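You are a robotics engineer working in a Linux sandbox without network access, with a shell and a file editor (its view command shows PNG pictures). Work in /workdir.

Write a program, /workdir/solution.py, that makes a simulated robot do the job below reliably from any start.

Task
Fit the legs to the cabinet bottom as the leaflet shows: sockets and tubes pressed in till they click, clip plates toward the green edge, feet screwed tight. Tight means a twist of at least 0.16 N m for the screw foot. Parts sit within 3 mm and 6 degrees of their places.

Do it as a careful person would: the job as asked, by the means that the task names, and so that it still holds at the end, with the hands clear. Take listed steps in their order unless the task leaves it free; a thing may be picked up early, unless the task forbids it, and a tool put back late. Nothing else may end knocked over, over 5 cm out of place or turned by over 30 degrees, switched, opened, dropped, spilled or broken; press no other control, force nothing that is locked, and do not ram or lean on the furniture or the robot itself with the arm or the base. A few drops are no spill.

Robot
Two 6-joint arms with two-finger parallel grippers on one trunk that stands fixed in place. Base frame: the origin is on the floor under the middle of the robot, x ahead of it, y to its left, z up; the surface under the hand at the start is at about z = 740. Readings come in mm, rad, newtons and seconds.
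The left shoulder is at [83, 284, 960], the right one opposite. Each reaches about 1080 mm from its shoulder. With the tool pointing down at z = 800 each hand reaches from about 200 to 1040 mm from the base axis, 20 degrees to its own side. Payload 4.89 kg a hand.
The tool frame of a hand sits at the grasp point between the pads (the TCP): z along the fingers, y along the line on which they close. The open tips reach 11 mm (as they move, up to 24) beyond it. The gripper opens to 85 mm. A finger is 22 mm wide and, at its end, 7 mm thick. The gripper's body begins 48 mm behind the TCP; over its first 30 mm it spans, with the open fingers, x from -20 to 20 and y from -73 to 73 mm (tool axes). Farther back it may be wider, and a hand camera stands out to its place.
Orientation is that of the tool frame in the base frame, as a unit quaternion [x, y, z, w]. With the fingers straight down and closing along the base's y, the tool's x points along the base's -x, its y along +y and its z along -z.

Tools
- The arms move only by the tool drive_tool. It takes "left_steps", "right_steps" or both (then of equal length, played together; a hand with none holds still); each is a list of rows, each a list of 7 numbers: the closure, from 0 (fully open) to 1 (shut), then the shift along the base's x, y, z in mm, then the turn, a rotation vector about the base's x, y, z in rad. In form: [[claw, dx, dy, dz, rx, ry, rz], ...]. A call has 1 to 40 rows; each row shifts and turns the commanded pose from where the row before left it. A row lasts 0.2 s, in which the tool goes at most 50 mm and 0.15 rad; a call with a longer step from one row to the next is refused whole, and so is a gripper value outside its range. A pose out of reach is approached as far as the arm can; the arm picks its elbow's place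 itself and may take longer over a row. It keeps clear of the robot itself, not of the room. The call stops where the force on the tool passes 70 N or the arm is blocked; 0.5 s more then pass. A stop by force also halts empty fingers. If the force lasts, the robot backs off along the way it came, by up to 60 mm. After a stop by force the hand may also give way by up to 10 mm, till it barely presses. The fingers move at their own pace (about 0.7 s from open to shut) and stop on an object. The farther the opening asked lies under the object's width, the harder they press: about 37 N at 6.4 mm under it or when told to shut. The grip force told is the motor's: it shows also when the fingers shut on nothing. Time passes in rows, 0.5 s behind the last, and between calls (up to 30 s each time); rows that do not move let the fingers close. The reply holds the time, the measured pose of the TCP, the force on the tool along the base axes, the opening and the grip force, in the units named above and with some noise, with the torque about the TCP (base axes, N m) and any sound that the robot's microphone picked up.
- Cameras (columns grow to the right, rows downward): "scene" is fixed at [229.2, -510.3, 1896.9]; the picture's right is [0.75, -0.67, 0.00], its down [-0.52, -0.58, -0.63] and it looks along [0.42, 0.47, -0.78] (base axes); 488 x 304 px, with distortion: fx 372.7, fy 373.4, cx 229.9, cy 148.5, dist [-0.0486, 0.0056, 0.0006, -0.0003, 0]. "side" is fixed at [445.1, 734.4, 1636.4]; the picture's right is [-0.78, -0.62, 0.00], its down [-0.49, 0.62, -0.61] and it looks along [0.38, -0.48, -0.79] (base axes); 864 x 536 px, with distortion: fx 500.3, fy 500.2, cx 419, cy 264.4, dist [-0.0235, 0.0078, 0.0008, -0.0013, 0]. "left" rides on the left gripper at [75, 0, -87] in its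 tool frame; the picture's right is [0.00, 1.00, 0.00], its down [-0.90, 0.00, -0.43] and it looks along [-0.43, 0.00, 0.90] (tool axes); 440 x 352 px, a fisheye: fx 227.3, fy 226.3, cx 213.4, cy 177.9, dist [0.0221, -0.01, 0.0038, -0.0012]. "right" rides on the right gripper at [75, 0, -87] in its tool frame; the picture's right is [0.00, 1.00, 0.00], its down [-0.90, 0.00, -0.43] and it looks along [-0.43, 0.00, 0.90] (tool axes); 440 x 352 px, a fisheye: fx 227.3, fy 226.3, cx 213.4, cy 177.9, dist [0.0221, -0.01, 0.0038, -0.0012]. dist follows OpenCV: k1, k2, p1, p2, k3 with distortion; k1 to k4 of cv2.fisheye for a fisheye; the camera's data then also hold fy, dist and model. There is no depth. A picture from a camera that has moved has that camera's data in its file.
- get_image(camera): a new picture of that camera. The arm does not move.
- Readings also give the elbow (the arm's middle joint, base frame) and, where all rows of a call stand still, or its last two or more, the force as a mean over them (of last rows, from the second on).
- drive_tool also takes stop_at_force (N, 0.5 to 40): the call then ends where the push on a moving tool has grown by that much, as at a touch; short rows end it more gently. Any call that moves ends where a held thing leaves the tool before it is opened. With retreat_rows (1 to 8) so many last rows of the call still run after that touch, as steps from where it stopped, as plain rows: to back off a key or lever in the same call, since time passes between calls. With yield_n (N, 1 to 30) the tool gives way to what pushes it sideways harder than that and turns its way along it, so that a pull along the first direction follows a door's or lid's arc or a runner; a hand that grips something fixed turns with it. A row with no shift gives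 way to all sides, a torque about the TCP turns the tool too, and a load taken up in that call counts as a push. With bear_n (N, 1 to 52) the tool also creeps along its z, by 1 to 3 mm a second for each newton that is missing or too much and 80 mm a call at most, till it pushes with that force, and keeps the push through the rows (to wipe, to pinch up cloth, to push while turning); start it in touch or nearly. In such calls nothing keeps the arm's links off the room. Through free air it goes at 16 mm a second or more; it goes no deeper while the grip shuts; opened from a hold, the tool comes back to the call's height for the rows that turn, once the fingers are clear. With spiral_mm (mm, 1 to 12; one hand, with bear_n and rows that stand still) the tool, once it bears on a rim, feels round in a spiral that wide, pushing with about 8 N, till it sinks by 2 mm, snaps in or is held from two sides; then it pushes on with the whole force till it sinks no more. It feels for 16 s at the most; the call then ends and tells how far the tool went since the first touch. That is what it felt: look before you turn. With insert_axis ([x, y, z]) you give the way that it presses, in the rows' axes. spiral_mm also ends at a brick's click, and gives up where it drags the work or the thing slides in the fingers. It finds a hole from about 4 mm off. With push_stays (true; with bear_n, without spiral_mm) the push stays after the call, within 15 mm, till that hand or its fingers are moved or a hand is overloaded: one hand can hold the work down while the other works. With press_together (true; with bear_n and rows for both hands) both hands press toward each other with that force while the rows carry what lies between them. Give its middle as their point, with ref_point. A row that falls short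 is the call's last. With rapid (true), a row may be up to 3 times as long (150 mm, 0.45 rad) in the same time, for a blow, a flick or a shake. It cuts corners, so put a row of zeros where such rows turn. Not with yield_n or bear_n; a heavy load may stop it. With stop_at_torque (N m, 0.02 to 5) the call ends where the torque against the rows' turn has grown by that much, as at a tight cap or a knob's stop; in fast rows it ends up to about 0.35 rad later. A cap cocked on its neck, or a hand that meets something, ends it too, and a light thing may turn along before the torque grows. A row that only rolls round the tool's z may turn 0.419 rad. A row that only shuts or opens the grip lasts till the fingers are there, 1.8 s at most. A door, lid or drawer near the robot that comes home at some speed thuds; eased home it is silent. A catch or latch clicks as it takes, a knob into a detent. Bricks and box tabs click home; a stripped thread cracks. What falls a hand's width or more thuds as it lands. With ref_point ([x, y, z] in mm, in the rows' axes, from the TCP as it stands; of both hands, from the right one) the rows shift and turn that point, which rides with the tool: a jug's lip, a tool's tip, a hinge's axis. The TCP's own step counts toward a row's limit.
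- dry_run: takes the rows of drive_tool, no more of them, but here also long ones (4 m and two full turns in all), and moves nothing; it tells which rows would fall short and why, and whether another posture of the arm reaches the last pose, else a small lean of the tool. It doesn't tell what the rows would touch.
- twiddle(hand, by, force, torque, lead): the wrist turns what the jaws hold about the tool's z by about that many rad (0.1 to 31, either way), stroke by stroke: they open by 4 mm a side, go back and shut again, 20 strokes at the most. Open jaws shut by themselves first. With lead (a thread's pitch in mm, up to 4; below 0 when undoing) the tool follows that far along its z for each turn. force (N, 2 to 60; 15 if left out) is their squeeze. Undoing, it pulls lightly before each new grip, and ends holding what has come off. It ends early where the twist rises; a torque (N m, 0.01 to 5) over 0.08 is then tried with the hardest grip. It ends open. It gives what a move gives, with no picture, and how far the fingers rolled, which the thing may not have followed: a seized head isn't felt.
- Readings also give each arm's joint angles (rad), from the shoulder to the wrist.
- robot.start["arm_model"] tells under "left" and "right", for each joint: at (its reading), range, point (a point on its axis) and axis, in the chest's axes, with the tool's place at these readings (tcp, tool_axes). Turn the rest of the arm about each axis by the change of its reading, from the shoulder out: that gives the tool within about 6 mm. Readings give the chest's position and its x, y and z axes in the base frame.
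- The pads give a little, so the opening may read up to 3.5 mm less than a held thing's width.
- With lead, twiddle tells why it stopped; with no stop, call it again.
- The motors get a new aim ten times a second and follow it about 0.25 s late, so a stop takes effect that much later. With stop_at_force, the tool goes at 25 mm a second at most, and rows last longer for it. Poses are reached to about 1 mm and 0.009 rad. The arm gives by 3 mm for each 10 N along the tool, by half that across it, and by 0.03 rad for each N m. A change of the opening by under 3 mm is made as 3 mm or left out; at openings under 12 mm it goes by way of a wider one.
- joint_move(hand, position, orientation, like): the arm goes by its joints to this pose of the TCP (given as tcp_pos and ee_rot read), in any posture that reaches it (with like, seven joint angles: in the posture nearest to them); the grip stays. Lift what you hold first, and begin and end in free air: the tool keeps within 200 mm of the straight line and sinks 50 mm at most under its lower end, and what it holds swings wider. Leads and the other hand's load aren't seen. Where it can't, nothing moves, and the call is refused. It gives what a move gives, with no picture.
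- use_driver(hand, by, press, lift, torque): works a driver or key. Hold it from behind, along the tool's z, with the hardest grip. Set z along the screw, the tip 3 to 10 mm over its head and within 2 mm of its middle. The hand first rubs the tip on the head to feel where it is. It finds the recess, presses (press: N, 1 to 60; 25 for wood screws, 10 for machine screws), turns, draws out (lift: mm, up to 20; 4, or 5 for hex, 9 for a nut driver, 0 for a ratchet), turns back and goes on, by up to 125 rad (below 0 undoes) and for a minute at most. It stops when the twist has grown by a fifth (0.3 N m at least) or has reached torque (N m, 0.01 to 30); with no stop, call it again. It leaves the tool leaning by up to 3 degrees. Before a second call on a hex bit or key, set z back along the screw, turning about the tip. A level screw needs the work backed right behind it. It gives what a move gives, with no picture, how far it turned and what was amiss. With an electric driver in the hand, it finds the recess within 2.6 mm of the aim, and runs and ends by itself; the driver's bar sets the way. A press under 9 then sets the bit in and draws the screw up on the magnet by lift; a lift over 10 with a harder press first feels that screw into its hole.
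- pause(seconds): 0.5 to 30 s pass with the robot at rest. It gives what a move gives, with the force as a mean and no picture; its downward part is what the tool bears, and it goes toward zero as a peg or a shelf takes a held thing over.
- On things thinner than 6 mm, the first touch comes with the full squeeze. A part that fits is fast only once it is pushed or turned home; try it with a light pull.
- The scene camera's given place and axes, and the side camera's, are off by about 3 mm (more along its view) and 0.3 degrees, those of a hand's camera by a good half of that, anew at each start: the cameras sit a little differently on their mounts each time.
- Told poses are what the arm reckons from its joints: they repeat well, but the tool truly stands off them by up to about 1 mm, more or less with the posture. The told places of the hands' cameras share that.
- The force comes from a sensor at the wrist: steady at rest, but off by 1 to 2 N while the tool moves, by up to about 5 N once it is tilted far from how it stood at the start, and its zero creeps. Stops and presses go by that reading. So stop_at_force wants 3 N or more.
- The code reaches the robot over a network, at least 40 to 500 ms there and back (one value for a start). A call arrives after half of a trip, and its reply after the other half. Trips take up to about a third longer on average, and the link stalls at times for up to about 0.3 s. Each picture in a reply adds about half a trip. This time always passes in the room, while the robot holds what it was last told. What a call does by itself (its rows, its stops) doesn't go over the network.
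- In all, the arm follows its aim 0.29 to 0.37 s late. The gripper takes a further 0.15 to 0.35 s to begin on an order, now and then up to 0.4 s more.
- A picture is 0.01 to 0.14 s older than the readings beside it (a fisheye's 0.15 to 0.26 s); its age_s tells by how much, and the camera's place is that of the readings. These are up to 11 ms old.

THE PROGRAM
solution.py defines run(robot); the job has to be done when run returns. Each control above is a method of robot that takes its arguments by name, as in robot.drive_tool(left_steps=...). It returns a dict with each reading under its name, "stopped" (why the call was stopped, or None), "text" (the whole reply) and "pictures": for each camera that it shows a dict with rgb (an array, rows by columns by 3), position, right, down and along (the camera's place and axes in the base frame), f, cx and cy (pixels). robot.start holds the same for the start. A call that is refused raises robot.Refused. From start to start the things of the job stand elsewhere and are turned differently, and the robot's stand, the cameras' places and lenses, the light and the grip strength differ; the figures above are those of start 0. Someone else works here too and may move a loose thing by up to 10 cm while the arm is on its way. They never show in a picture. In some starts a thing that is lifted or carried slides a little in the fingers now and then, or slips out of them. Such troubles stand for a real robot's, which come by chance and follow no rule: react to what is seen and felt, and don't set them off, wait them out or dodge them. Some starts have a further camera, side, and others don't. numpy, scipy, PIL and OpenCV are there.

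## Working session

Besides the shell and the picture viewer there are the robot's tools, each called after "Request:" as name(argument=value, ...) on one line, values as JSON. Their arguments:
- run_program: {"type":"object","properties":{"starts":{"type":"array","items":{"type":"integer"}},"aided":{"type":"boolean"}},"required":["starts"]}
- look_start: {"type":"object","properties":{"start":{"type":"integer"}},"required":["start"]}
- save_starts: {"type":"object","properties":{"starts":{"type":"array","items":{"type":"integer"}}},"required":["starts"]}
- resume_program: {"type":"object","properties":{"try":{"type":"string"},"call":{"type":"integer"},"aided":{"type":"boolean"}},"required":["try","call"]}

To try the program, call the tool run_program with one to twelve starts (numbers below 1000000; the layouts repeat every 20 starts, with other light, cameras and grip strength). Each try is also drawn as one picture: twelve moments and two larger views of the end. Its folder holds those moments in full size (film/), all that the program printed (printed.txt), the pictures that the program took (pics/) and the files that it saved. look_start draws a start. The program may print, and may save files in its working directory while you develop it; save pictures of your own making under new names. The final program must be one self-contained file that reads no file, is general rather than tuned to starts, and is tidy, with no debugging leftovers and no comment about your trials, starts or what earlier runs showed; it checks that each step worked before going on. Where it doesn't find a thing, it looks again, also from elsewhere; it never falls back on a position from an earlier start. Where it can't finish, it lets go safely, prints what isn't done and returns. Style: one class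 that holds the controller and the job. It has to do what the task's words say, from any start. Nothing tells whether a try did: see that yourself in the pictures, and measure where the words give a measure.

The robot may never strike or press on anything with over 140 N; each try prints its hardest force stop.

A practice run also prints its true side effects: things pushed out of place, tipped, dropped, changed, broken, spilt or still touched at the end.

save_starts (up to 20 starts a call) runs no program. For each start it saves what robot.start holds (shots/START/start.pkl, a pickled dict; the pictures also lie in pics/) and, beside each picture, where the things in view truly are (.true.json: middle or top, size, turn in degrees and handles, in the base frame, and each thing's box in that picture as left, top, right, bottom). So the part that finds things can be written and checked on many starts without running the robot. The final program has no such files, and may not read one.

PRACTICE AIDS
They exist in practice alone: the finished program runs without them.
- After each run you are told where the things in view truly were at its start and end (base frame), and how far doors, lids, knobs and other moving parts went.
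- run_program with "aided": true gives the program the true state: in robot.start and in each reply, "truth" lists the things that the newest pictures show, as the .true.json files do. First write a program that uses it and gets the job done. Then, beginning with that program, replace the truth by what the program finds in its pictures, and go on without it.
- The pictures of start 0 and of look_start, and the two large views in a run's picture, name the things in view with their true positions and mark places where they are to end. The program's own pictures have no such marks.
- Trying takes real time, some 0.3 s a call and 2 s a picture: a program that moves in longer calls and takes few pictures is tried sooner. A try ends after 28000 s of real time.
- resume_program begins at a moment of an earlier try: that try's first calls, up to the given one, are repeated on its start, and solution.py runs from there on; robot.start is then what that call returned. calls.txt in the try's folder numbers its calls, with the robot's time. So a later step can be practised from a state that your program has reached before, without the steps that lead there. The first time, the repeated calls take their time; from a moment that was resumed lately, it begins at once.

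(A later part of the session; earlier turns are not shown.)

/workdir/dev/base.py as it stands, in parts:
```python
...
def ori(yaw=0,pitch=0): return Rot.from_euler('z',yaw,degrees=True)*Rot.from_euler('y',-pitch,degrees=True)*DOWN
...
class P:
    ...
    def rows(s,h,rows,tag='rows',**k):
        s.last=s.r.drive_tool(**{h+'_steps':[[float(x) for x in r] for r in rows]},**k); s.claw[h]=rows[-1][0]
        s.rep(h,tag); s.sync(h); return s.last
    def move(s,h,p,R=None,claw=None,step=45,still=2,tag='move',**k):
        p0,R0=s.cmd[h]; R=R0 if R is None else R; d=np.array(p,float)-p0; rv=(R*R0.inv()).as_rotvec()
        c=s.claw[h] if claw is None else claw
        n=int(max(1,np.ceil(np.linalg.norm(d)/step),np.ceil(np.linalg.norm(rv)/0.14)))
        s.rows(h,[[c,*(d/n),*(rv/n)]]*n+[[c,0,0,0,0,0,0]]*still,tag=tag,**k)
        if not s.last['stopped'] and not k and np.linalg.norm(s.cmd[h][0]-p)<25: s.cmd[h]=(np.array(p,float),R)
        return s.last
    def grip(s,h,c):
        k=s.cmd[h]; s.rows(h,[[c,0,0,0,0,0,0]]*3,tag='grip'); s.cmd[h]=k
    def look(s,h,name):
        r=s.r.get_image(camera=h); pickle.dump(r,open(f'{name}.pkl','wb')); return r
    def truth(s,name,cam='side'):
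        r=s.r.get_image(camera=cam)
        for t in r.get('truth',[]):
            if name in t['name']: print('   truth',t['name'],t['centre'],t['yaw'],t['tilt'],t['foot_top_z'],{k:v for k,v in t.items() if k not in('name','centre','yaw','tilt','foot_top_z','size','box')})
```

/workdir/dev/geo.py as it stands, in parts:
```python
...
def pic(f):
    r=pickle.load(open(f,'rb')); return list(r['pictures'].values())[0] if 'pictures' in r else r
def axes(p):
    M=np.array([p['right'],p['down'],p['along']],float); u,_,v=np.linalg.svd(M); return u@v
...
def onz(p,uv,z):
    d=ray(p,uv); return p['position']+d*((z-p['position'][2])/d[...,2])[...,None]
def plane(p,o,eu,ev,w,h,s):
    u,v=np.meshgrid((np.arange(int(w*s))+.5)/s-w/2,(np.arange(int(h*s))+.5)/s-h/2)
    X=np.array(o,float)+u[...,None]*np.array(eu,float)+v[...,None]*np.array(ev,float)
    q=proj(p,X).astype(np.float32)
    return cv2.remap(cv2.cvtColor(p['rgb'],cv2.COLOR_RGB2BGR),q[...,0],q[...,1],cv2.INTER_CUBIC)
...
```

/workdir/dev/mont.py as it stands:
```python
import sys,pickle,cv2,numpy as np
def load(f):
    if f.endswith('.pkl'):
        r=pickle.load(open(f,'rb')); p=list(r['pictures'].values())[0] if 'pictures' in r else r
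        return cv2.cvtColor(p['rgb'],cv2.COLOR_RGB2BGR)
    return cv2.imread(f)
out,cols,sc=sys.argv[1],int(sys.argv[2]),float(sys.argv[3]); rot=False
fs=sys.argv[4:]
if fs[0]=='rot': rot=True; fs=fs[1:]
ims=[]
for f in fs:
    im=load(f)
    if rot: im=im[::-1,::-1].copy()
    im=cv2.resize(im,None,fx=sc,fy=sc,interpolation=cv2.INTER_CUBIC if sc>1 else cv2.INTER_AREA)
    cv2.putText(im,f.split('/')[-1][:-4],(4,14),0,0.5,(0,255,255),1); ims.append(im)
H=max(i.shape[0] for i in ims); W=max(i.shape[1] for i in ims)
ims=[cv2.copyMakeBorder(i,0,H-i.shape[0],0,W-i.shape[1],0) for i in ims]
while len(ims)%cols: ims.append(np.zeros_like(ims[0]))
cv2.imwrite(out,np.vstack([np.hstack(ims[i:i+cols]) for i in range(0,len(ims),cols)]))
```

View /tmp/a.png

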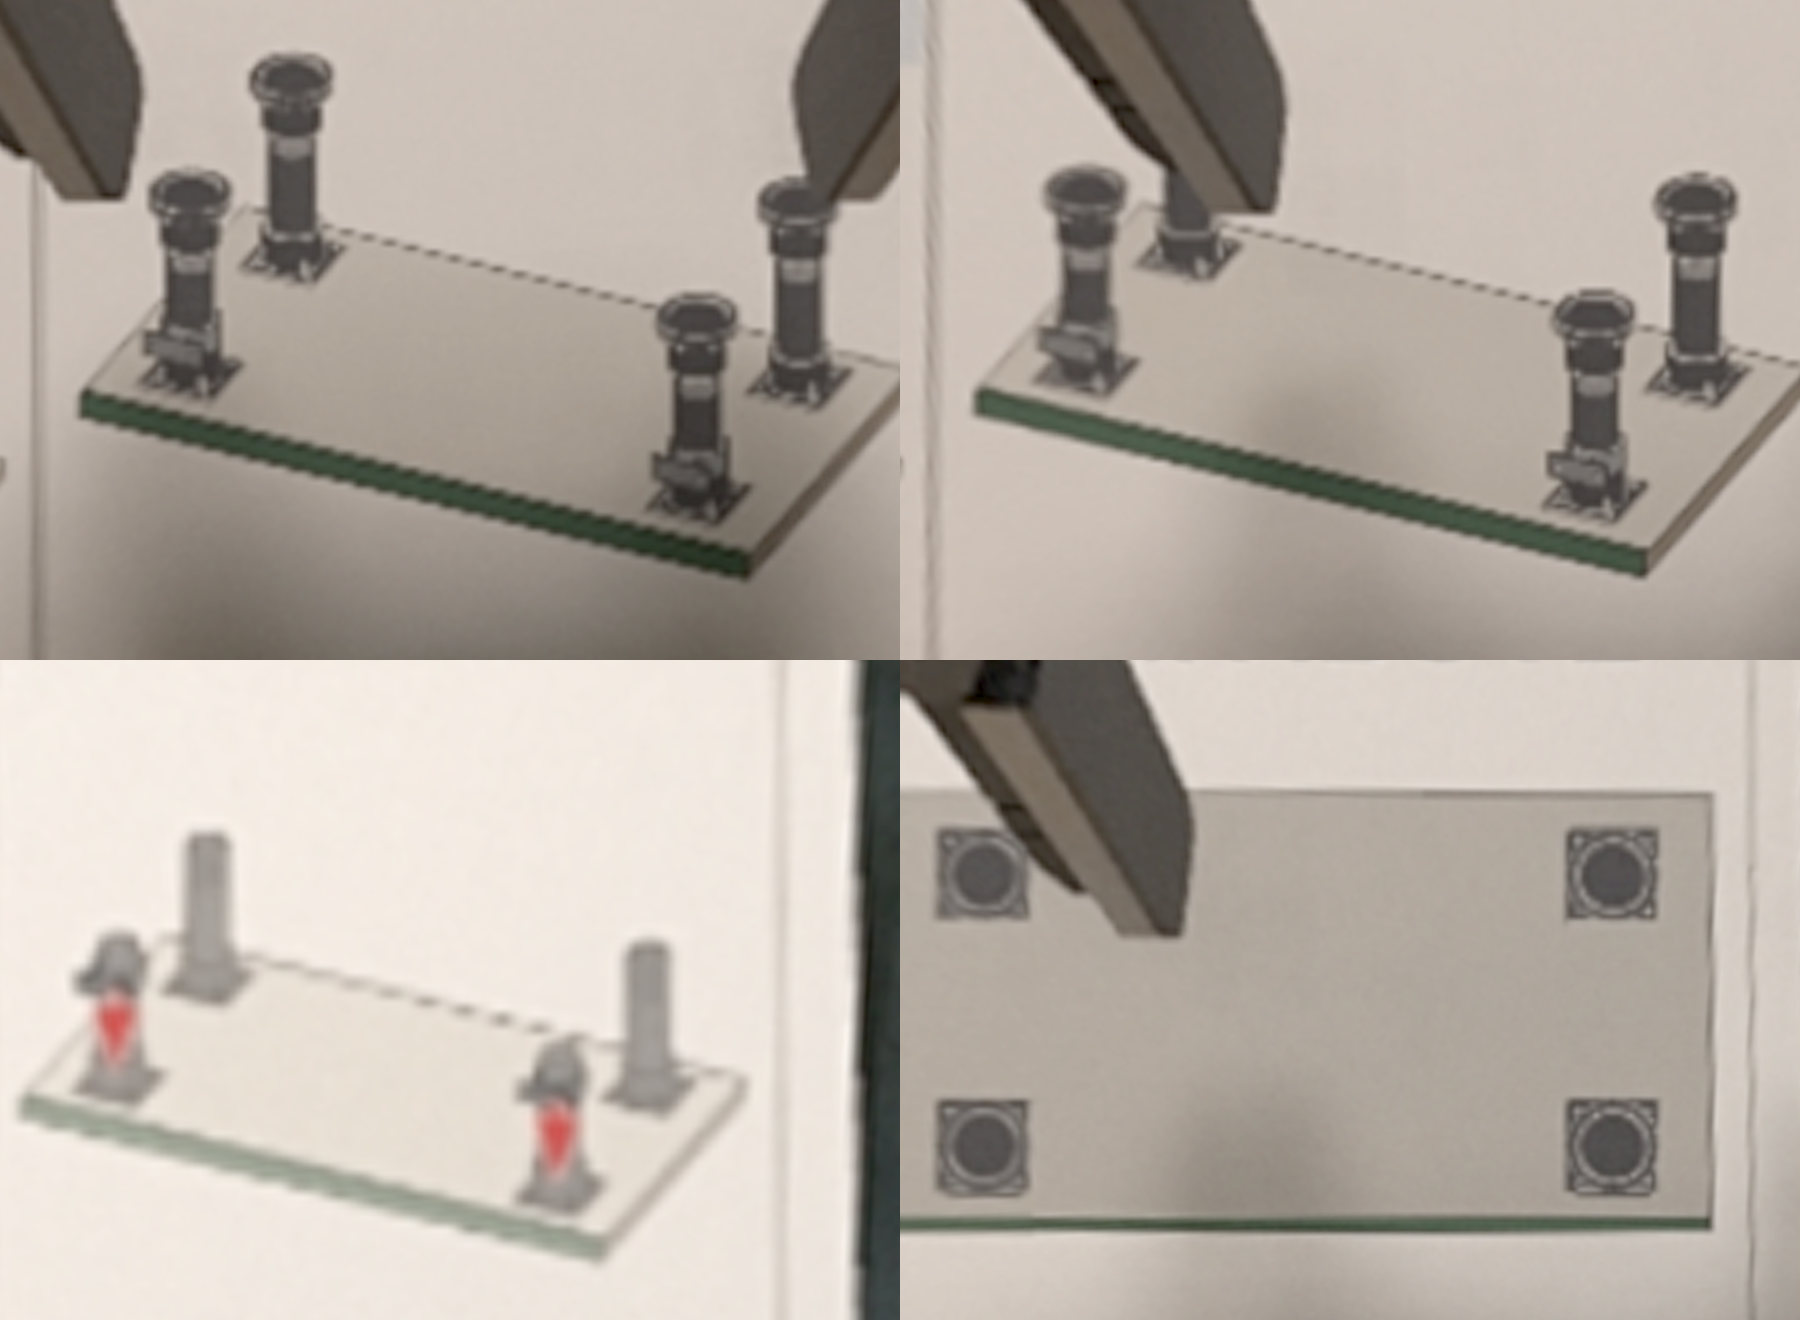

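View /tmp/b.png

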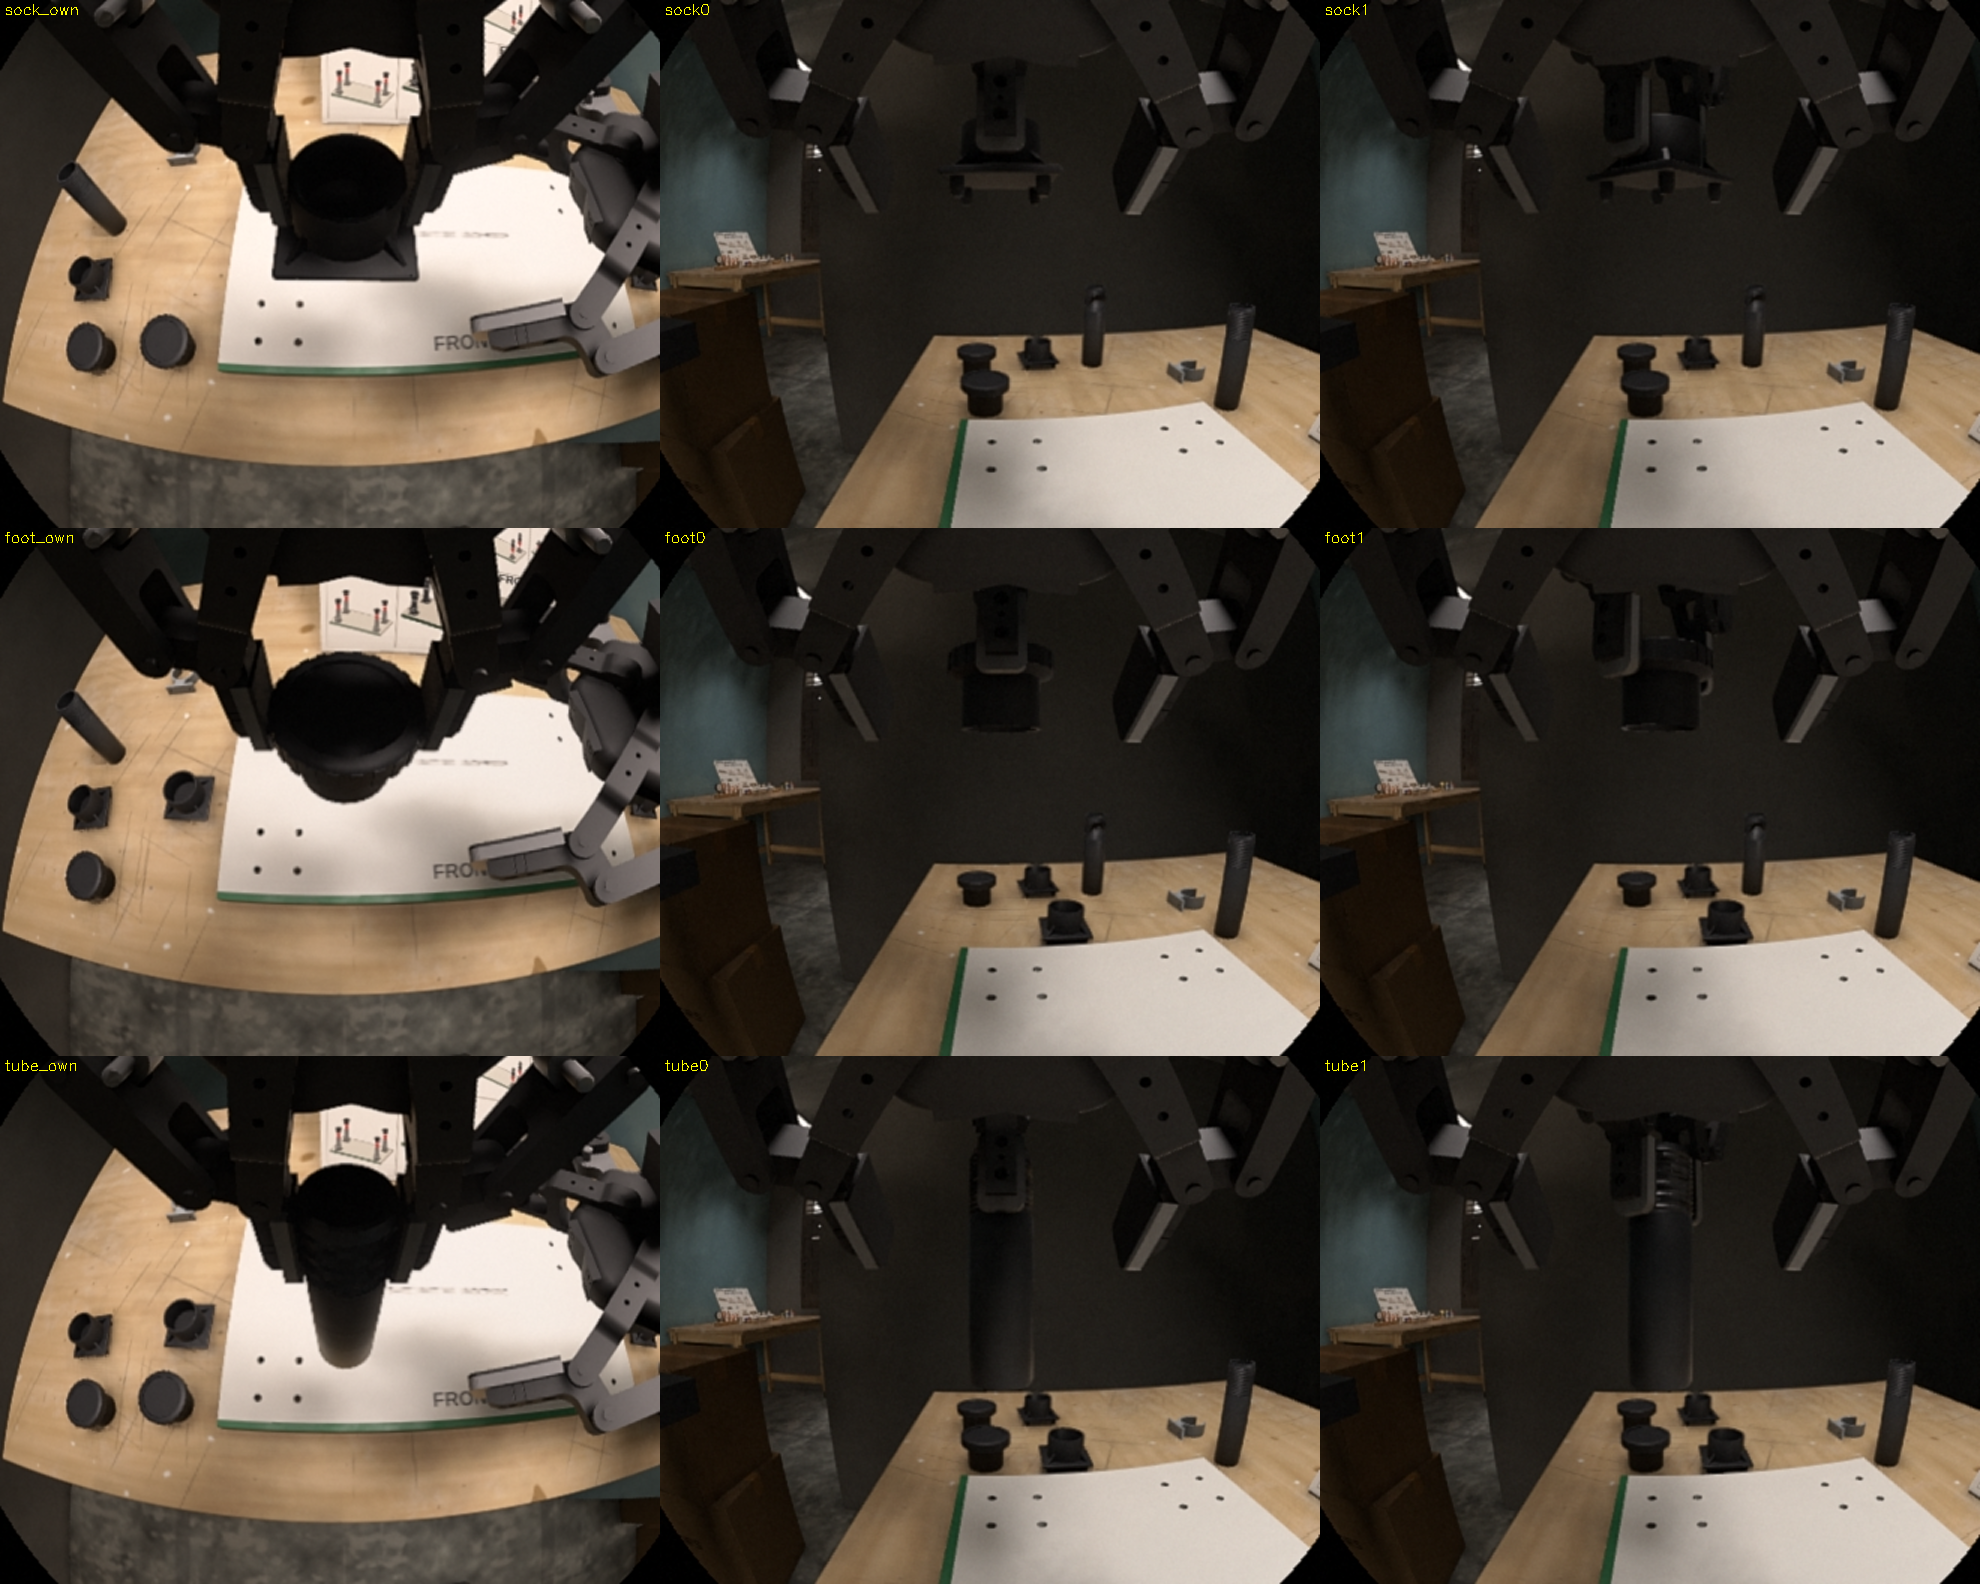

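```bash
cd /workdir/dev; cat > grid.py <<'EOF'
from geo import *
def gridded(p,o,eu,ev,w,h,s,gam=0.45,tick=10,name=''):
    a=plane(p,o,eu,ev,w,h,s).astype(float); a=(255*(a/255.)**gam); a=np.clip(a*min(3,250/np.percentile(a,99.5)),0,255).astype(np.uint8)
    b=a.copy()
    for u in np.arange(-200,201,tick):
        x=int(round((u+w/2)*s)); y=int(round((u+h/2)*s))
        cv2.line(b,(x,0),(x,b.shape[0]),(0,255,255),1); cv2.line(b,(0,y),(b.shape[1],y),(0,255,255),1)
    a=cv2.addWeighted(a,.8,b,.2,0)
    for u in np.arange(-200,201,tick):
        x=int(round((u+w/2)*s)); y=int(round((u+h/2)*s))
        cv2.putText(a,str(u),(x-8,12),0,.35,(0,255,0),1); cv2.putText(a,str(u),(0,y+4),0,.35,(0,255,0),1)
    cv2.putText(a,name,(30,30),0,.5,(0,0,255),1)
    return a
EOF
python3 -c "
from grid import *
D='../runs/003_start0/'; E='../runs/002_start0/'
a=gridded(pic(D+'sock0.pkl'),[700,300,1000],[1,0,0],[0,0,-1],80,100,7,name='sock side')
b=gridded(pic(D+'foot0.pkl'),[700,300,1000],[1,0,0],[0,0,-1],80,100,7,name='foot side')
c=gridded(pic(D+'tube1.pkl'),[700,300,950],[1,0,0],[0,0,-1],112,140,5,name='tube side')
d=gridded(pic(E+'sock0.pkl'),[774,475,780],[0,1,0],[1,0,0],80,80,7,name='sock top z780')
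e=gridded(pic(E+'clip0.pkl'),[968,532,758],[0,1,0],[1,0,0],80,80,7,gam=.8,name='clip top')
f=gridded(pic(E+'tube0.pkl'),[971,435,864],[0,1,0],[1,0,0],80,80,7,name='tube top')
cv2.imwrite('/tmp/a.png',np.vstack([np.hstack([a,b,c]),np.hstack([d,e,f])]))
a=gridded(pic(E+'holes0.pkl'),[711,365,758],[0,1,0],[1,0,0],140,140,5,gam=1,name='holes')
b=gridded(pic(E+'tube0.pkl'),[877,365,758],[0,1,0],[1,0,0],140,140,5,gam=1,name='holes')
cv2.imwrite('/tmp/b.png',np.hstack([a,b]))
"
```

```text
(no output)
```

View /tmp/a.png

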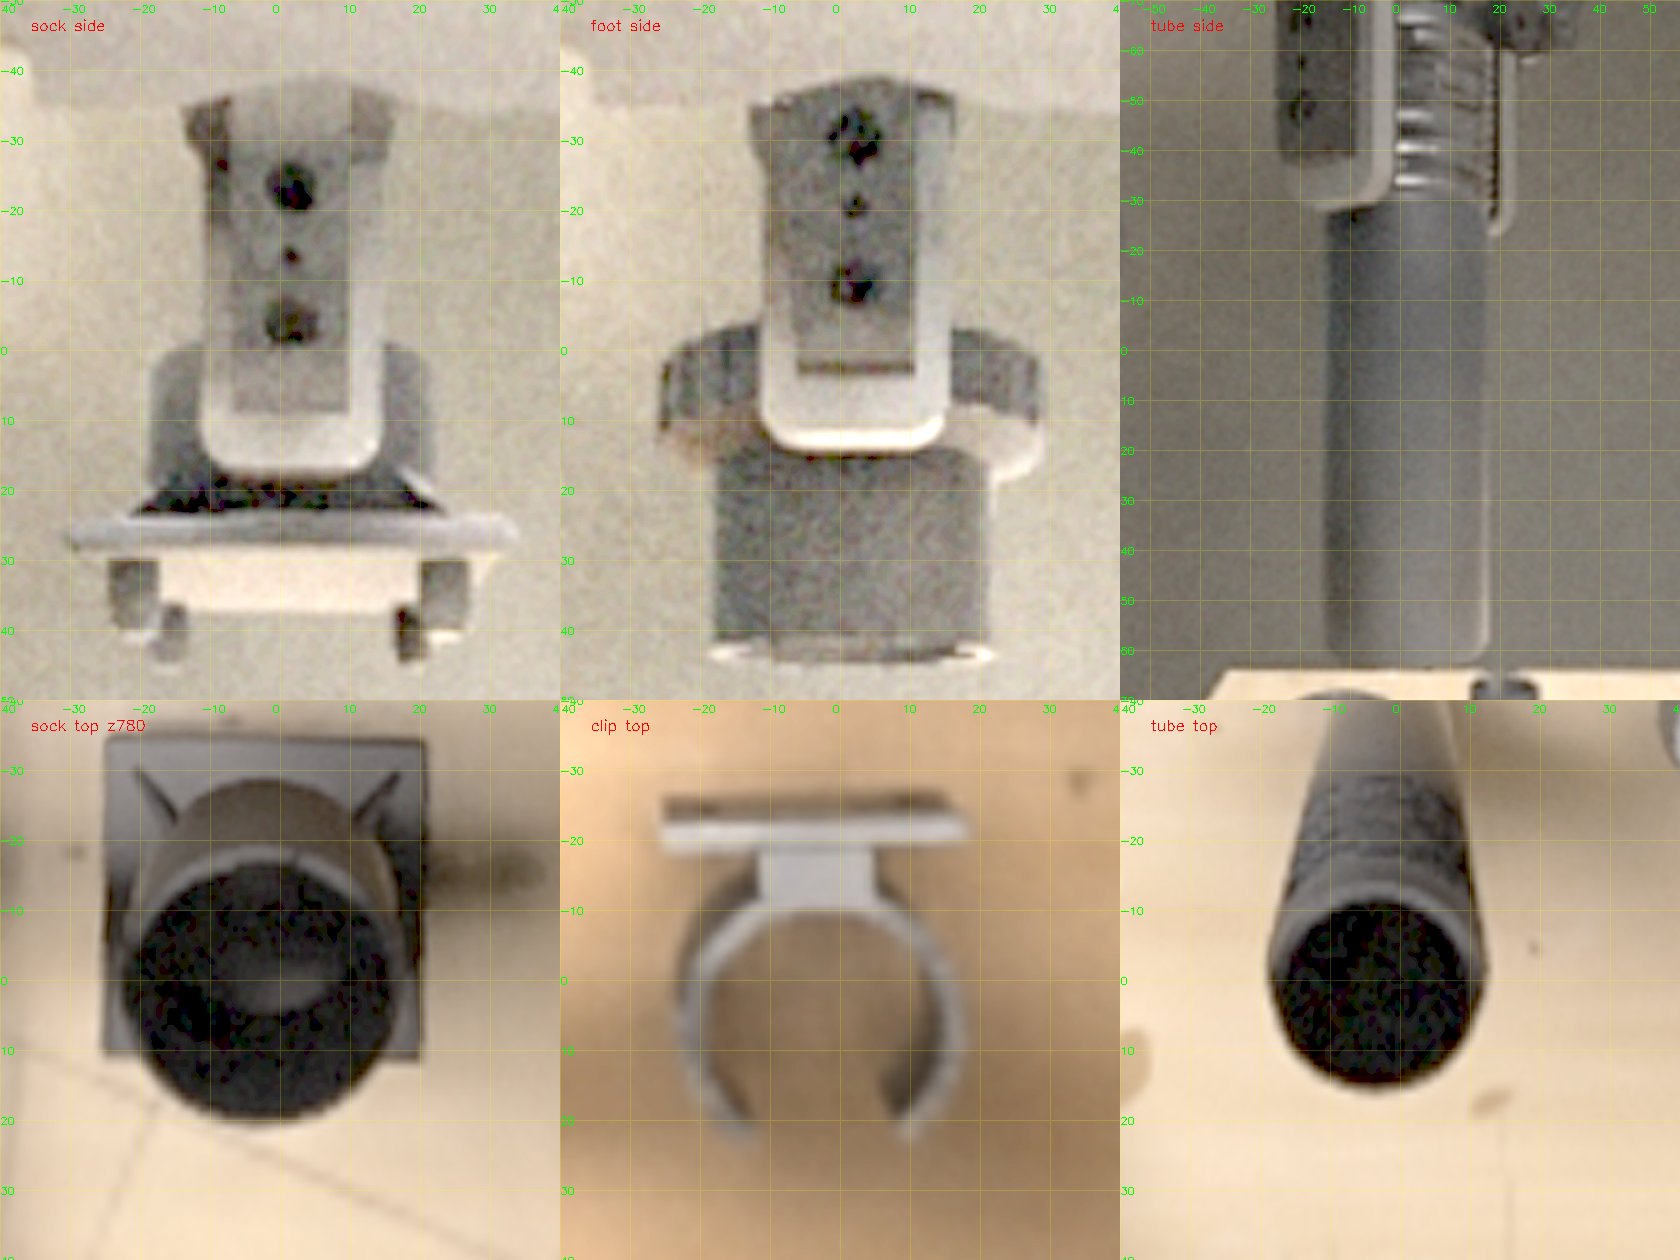

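View /tmp/b.png

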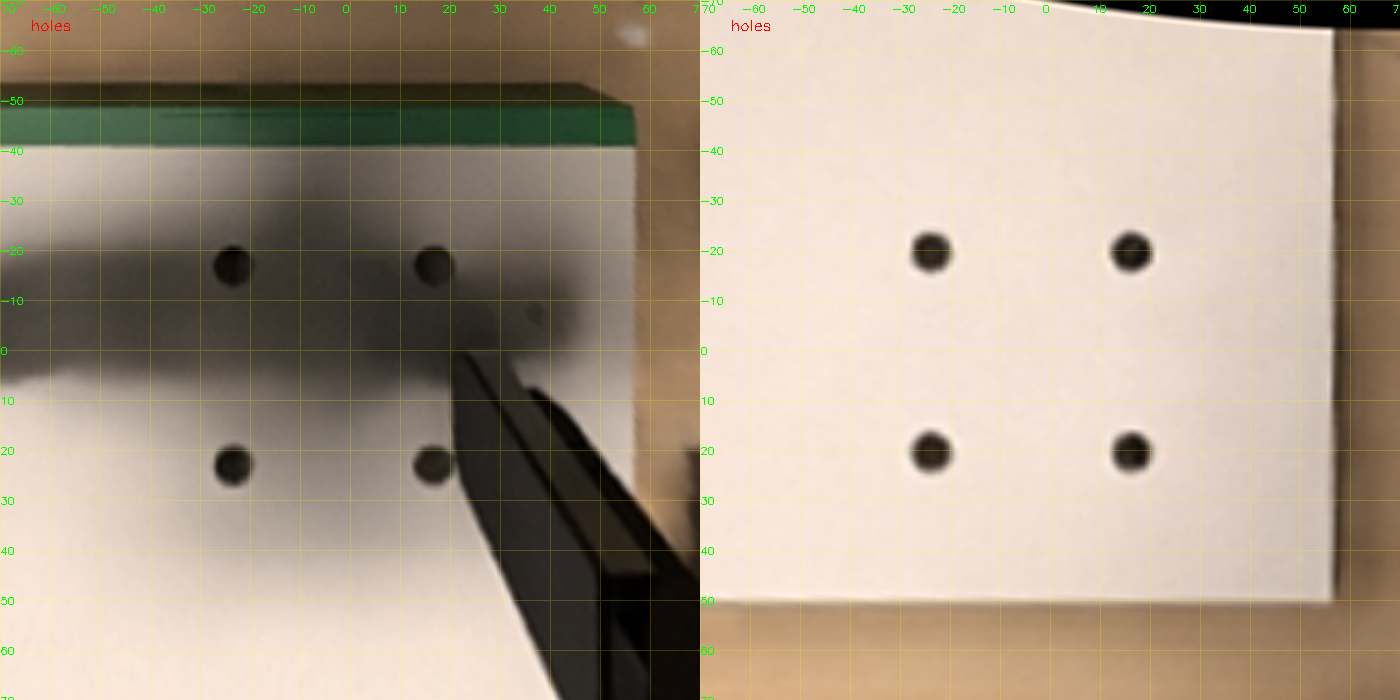

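```bash
cd /workdir/dev; python3 -c "
from grid import *
ims=[]
for s,c in [(8,'side'),(2,'side'),(6,'side'),(12,'side'),(14,'side'),(16,'side'),(17,'side'),(3,'side'),(4,'side')]:
    d=pickle.load(open(f'../shots/{s}/start.pkl','rb')); p=d['pictures'][c]
    a=plane(p,[900,175,740],[0,-1,0],[-1,0,0],1300,900,0.5)
    def P(x,y): return (int((175-y+650)*.5),int((900-x+450)*.5))
    for x in range(500,1400,100): cv2.putText(a,str(x),(0,P(x,0)[1]+4),0,.35,(0,255,0),1)
    for y in range(-400,900,100): cv2.putText(a,str(y),(P(0,y)[0]-10,10),0,.35,(0,255,0),1)
    q=np.array([[661,-75,758],[661,425,758],[927,425,758],[927,-75,758.]]); C=p['position']; q=C+(q-C)*((740-C[2])/(758-C[2]))
    cv2.polylines(a,[np.array([P(x,y) for x,y,_ in q])],True,(0,0,255),1)
    cv2.putText(a,str(s),(40,40),0,.7,(0,255,255),2); ims.append(a)
cv2.imwrite('/tmp/a.png',np.vstack([np.hstack(ims[i:i+3]) for i in (0,3,6)]))
"; python3 mont.py /tmp/b.png 2 1 ../shots/7/pics/000_side.png ../shots/12/pics/000_side.png ../shots/13/pics/000_side.png ../shots/9/pics/000_side.png
```

```text
(no output)
```

View /tmp/a.png

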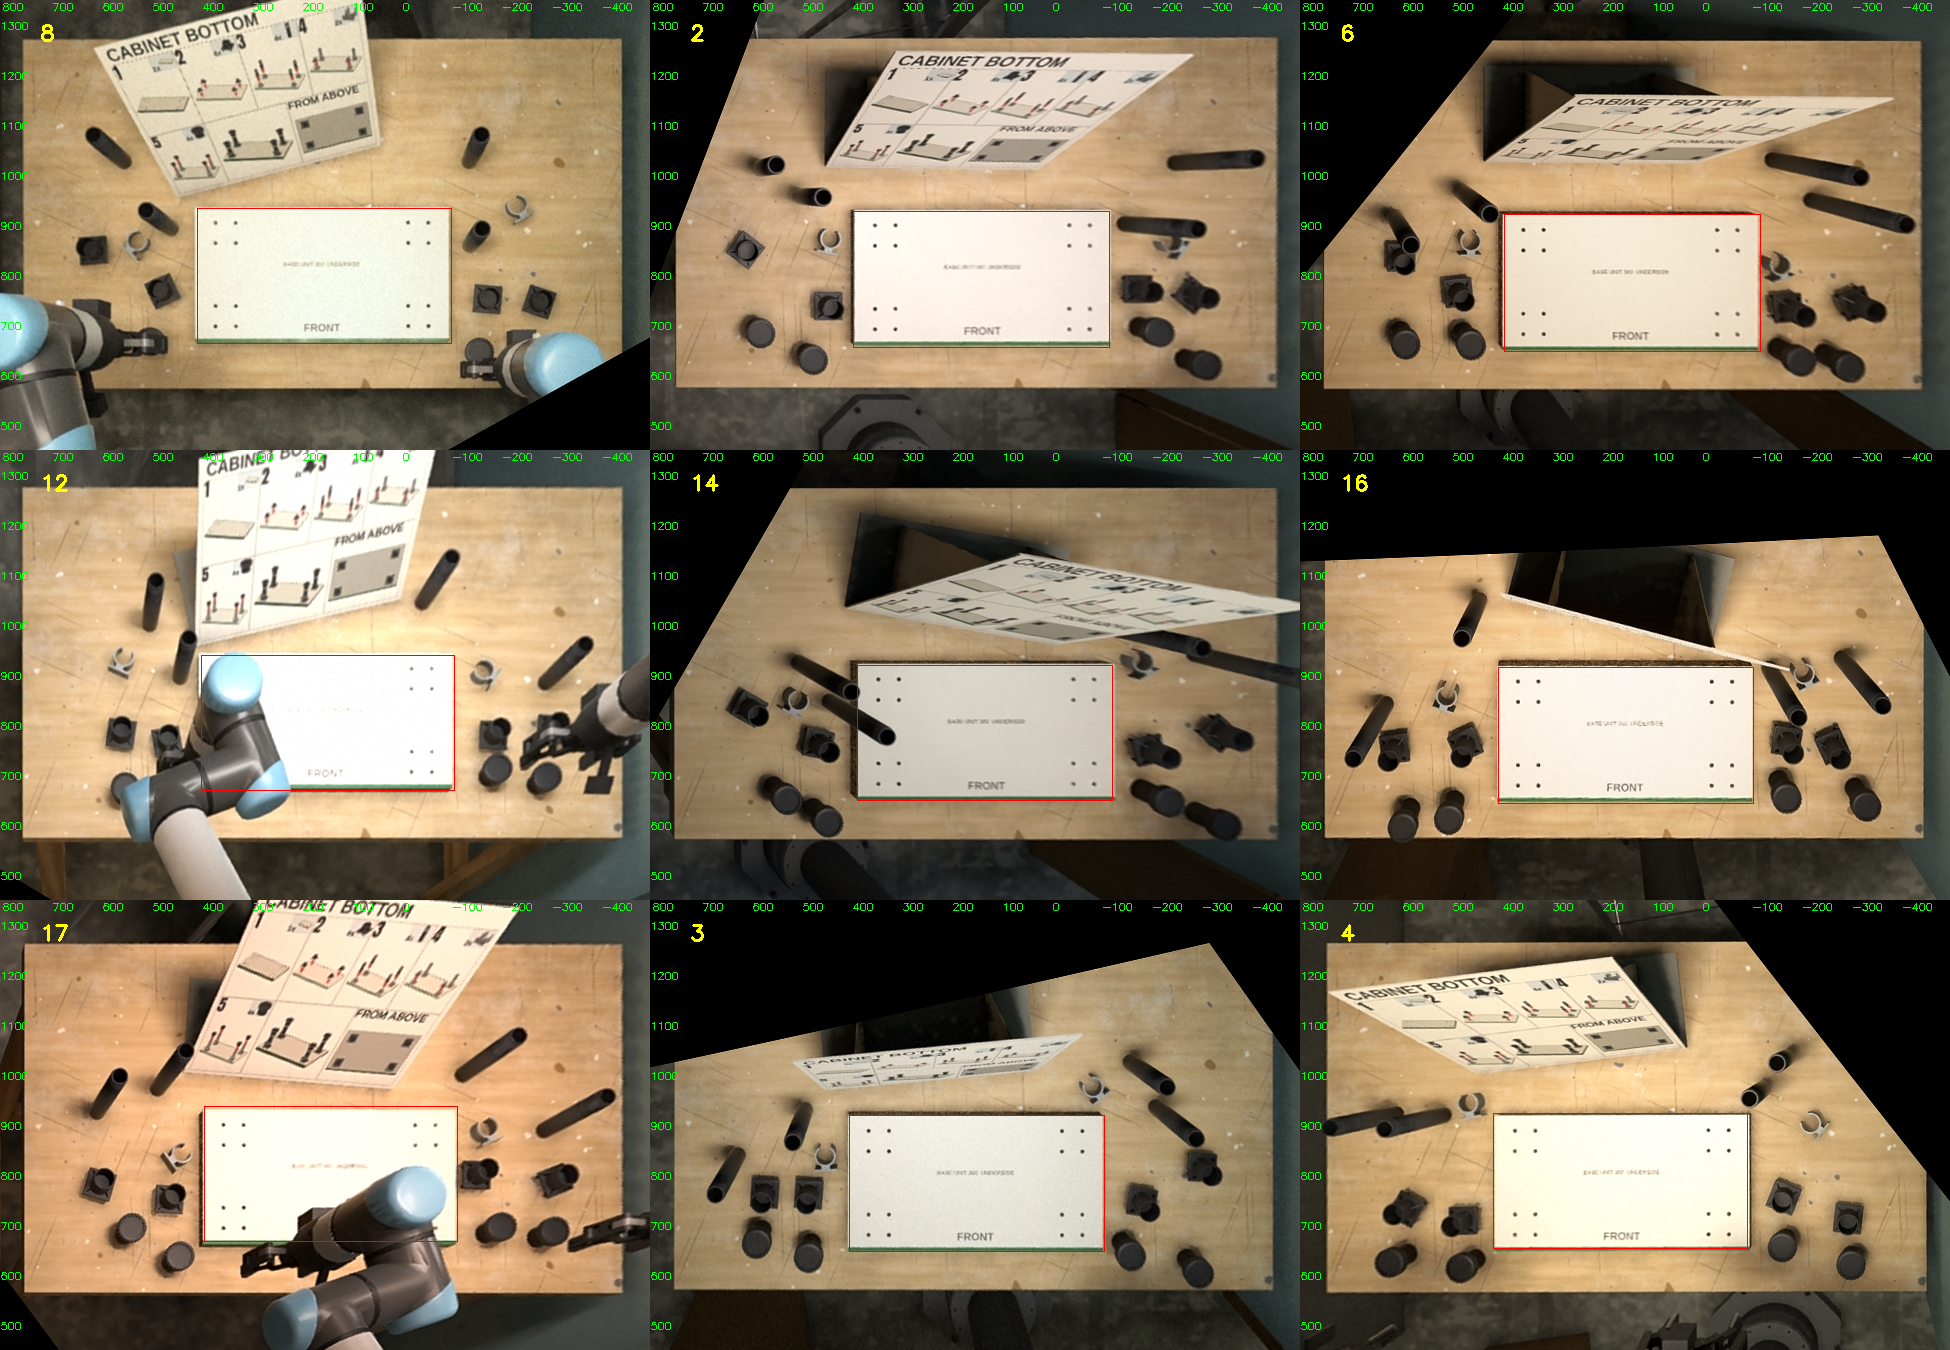

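View /tmp/b.png

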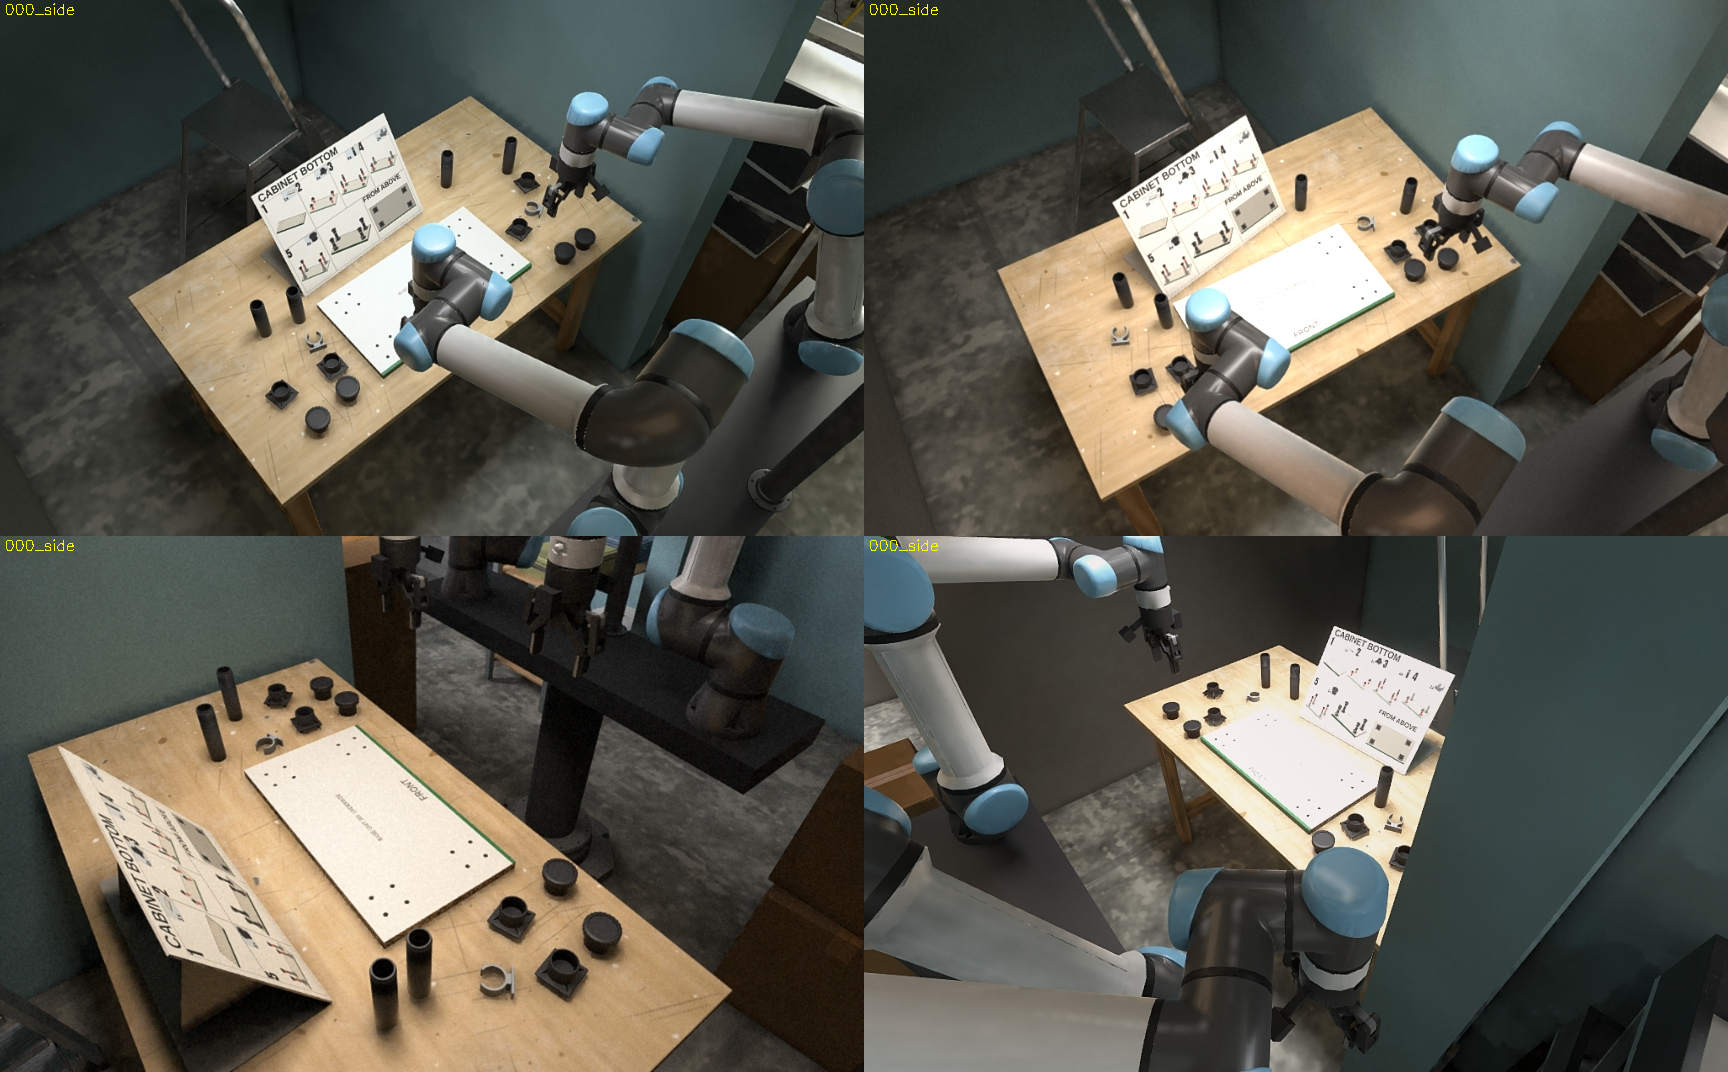

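```bash
cd /workdir/dev; cat >> geo.py <<'EOF'
_ray=ray
def ray(p,uv):
    if p['model']=='fisheye': return _ray(p,uv)
    K=np.array([[p['f'],0,p['cx']],[0,p['fy'],p['cy']],[0,0,1]]); uv=np.asarray(uv,float)
    q=cv2.undistortPoints(uv.reshape(-1,1,2),K,np.array(p['dist'])).reshape(uv.shape)
    d=np.concatenate([q,np.ones(q.shape[:-1]+(1,))],-1); d/=np.linalg.norm(d,axis=-1,keepdims=True)
    return d@axes(p)
EOF
python3 -c "
from geo import *
def S(s,c='side'): return pickle.load(open(f'../shots/{s}/start.pkl','rb'))['pictures'][c]
obs=[(S(7),(793,3)),(S(12),(1700-864,3)),(S(13),(345,10)),(S(9),(1517-864,3))]
A=[];b=[]
for p,uv in obs:
    d=ray(p,uv); n=np.array([-d[1],d[0]]); n/=np.linalg.norm(n); A.append(n); b.append(n@p['position'][:2])
x=np.linalg.lstsq(np.array(A),np.array(b),rcond=None)[0]; print(x,np.array(A)@x-b)
print(onz(S(7),(633,372),0),onz(S(7),(613,365),0),onz(S(7),(582,343),0),onz(S(12),(1499-864,402),0),onz(S(7),(297,90),0))
"
cd /workdir; cat dev/base.py > solution.py; cat >> solution.py <<'EOF'
def run(robot):
    p=P(robot); L='left'; R='right'
    Z=[0]*6
    def socket(x,y,yaw,tx,ty,tyaw=0):
        p.move(L,[x,y,900],ori(yaw+90),claw=0.2); p.move(L,[x,y,780]); p.grip(L,1)
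        p.move(L,[x,y,850]); p.move(L,[tx,ty,850],ori(tyaw)); p.look(L,f'sock_hi{tx}')
        p.move(L,[tx,ty,801]); p.look(L,f'sock_lo{tx}')
        for i in range(11):
            q=p.cmd[L][0]; p.move(L,q+[0,0,-2],still=3,tag='step')
            if 'click' in p.last['text'] or p.last['left_contact_force'][2]>40: break
        p.truth('socket'); p.look(L,f'sock_in{tx}')
        p.grip(L,0.2); p.move(L,[tx,ty,900]); p.truth('socket')
    p.move(R,[560,-200,1050],ori())
    socket(774,475,-91,713,365)
    x,y,tx,ty=758,618,877,365
    p.move(L,[x,y,900],ori(7),claw=0.2); p.move(L,[x,y,780]); p.grip(L,1)
    p.move(L,[x,y,900]); p.move(L,[tx,ty,900],ori(0)); p.move(L,[tx+2,ty+1,801])
    p.rows(L,[[1]+Z]*3,bear_n=40,spiral_mm=4,tag='spiral'); p.truth('socket')
    p.grip(L,0.2); p.move(L,[tx,ty,920]); p.truth('socket')
    x,y=843,612
    p.move(L,[x,y,920],ori(0),claw=0.2); p.move(L,[x,y,845]); p.grip(L,1)
    p.move(L,[x,y,1000]); p.move(L,[tx,ty,1000]); p.look(L,'tube_hi'); p.move(L,[tx,ty,895]); p.look(L,'tube_lo')
    for i in range(16):
        q=p.cmd[L][0]; p.move(L,q+[0,0,-3],still=3,tag='step')
        if 'click' in p.last['text'] or p.last['left_contact_force'][2]>40: break
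    p.truth('tube'); p.grip(L,0.2); p.move(L,[tx,ty,940]); p.truth('tube'); p.look(L,'tube_in')
EOF
```

```text
[ 466.88045061 -434.96947528] [ 14.17415786 -23.72907234  16.53242253  14.97633393]
[ 435.26937901 -492.28801584    0.        ] [ 500.06944592 -460.00595557    0.        ] [ 633.2418954  -444.16600524    0.        ] [ 458.70301309 -483.40167038    0.        ] [2471.8595709  -464.00344897    0.        ]
```

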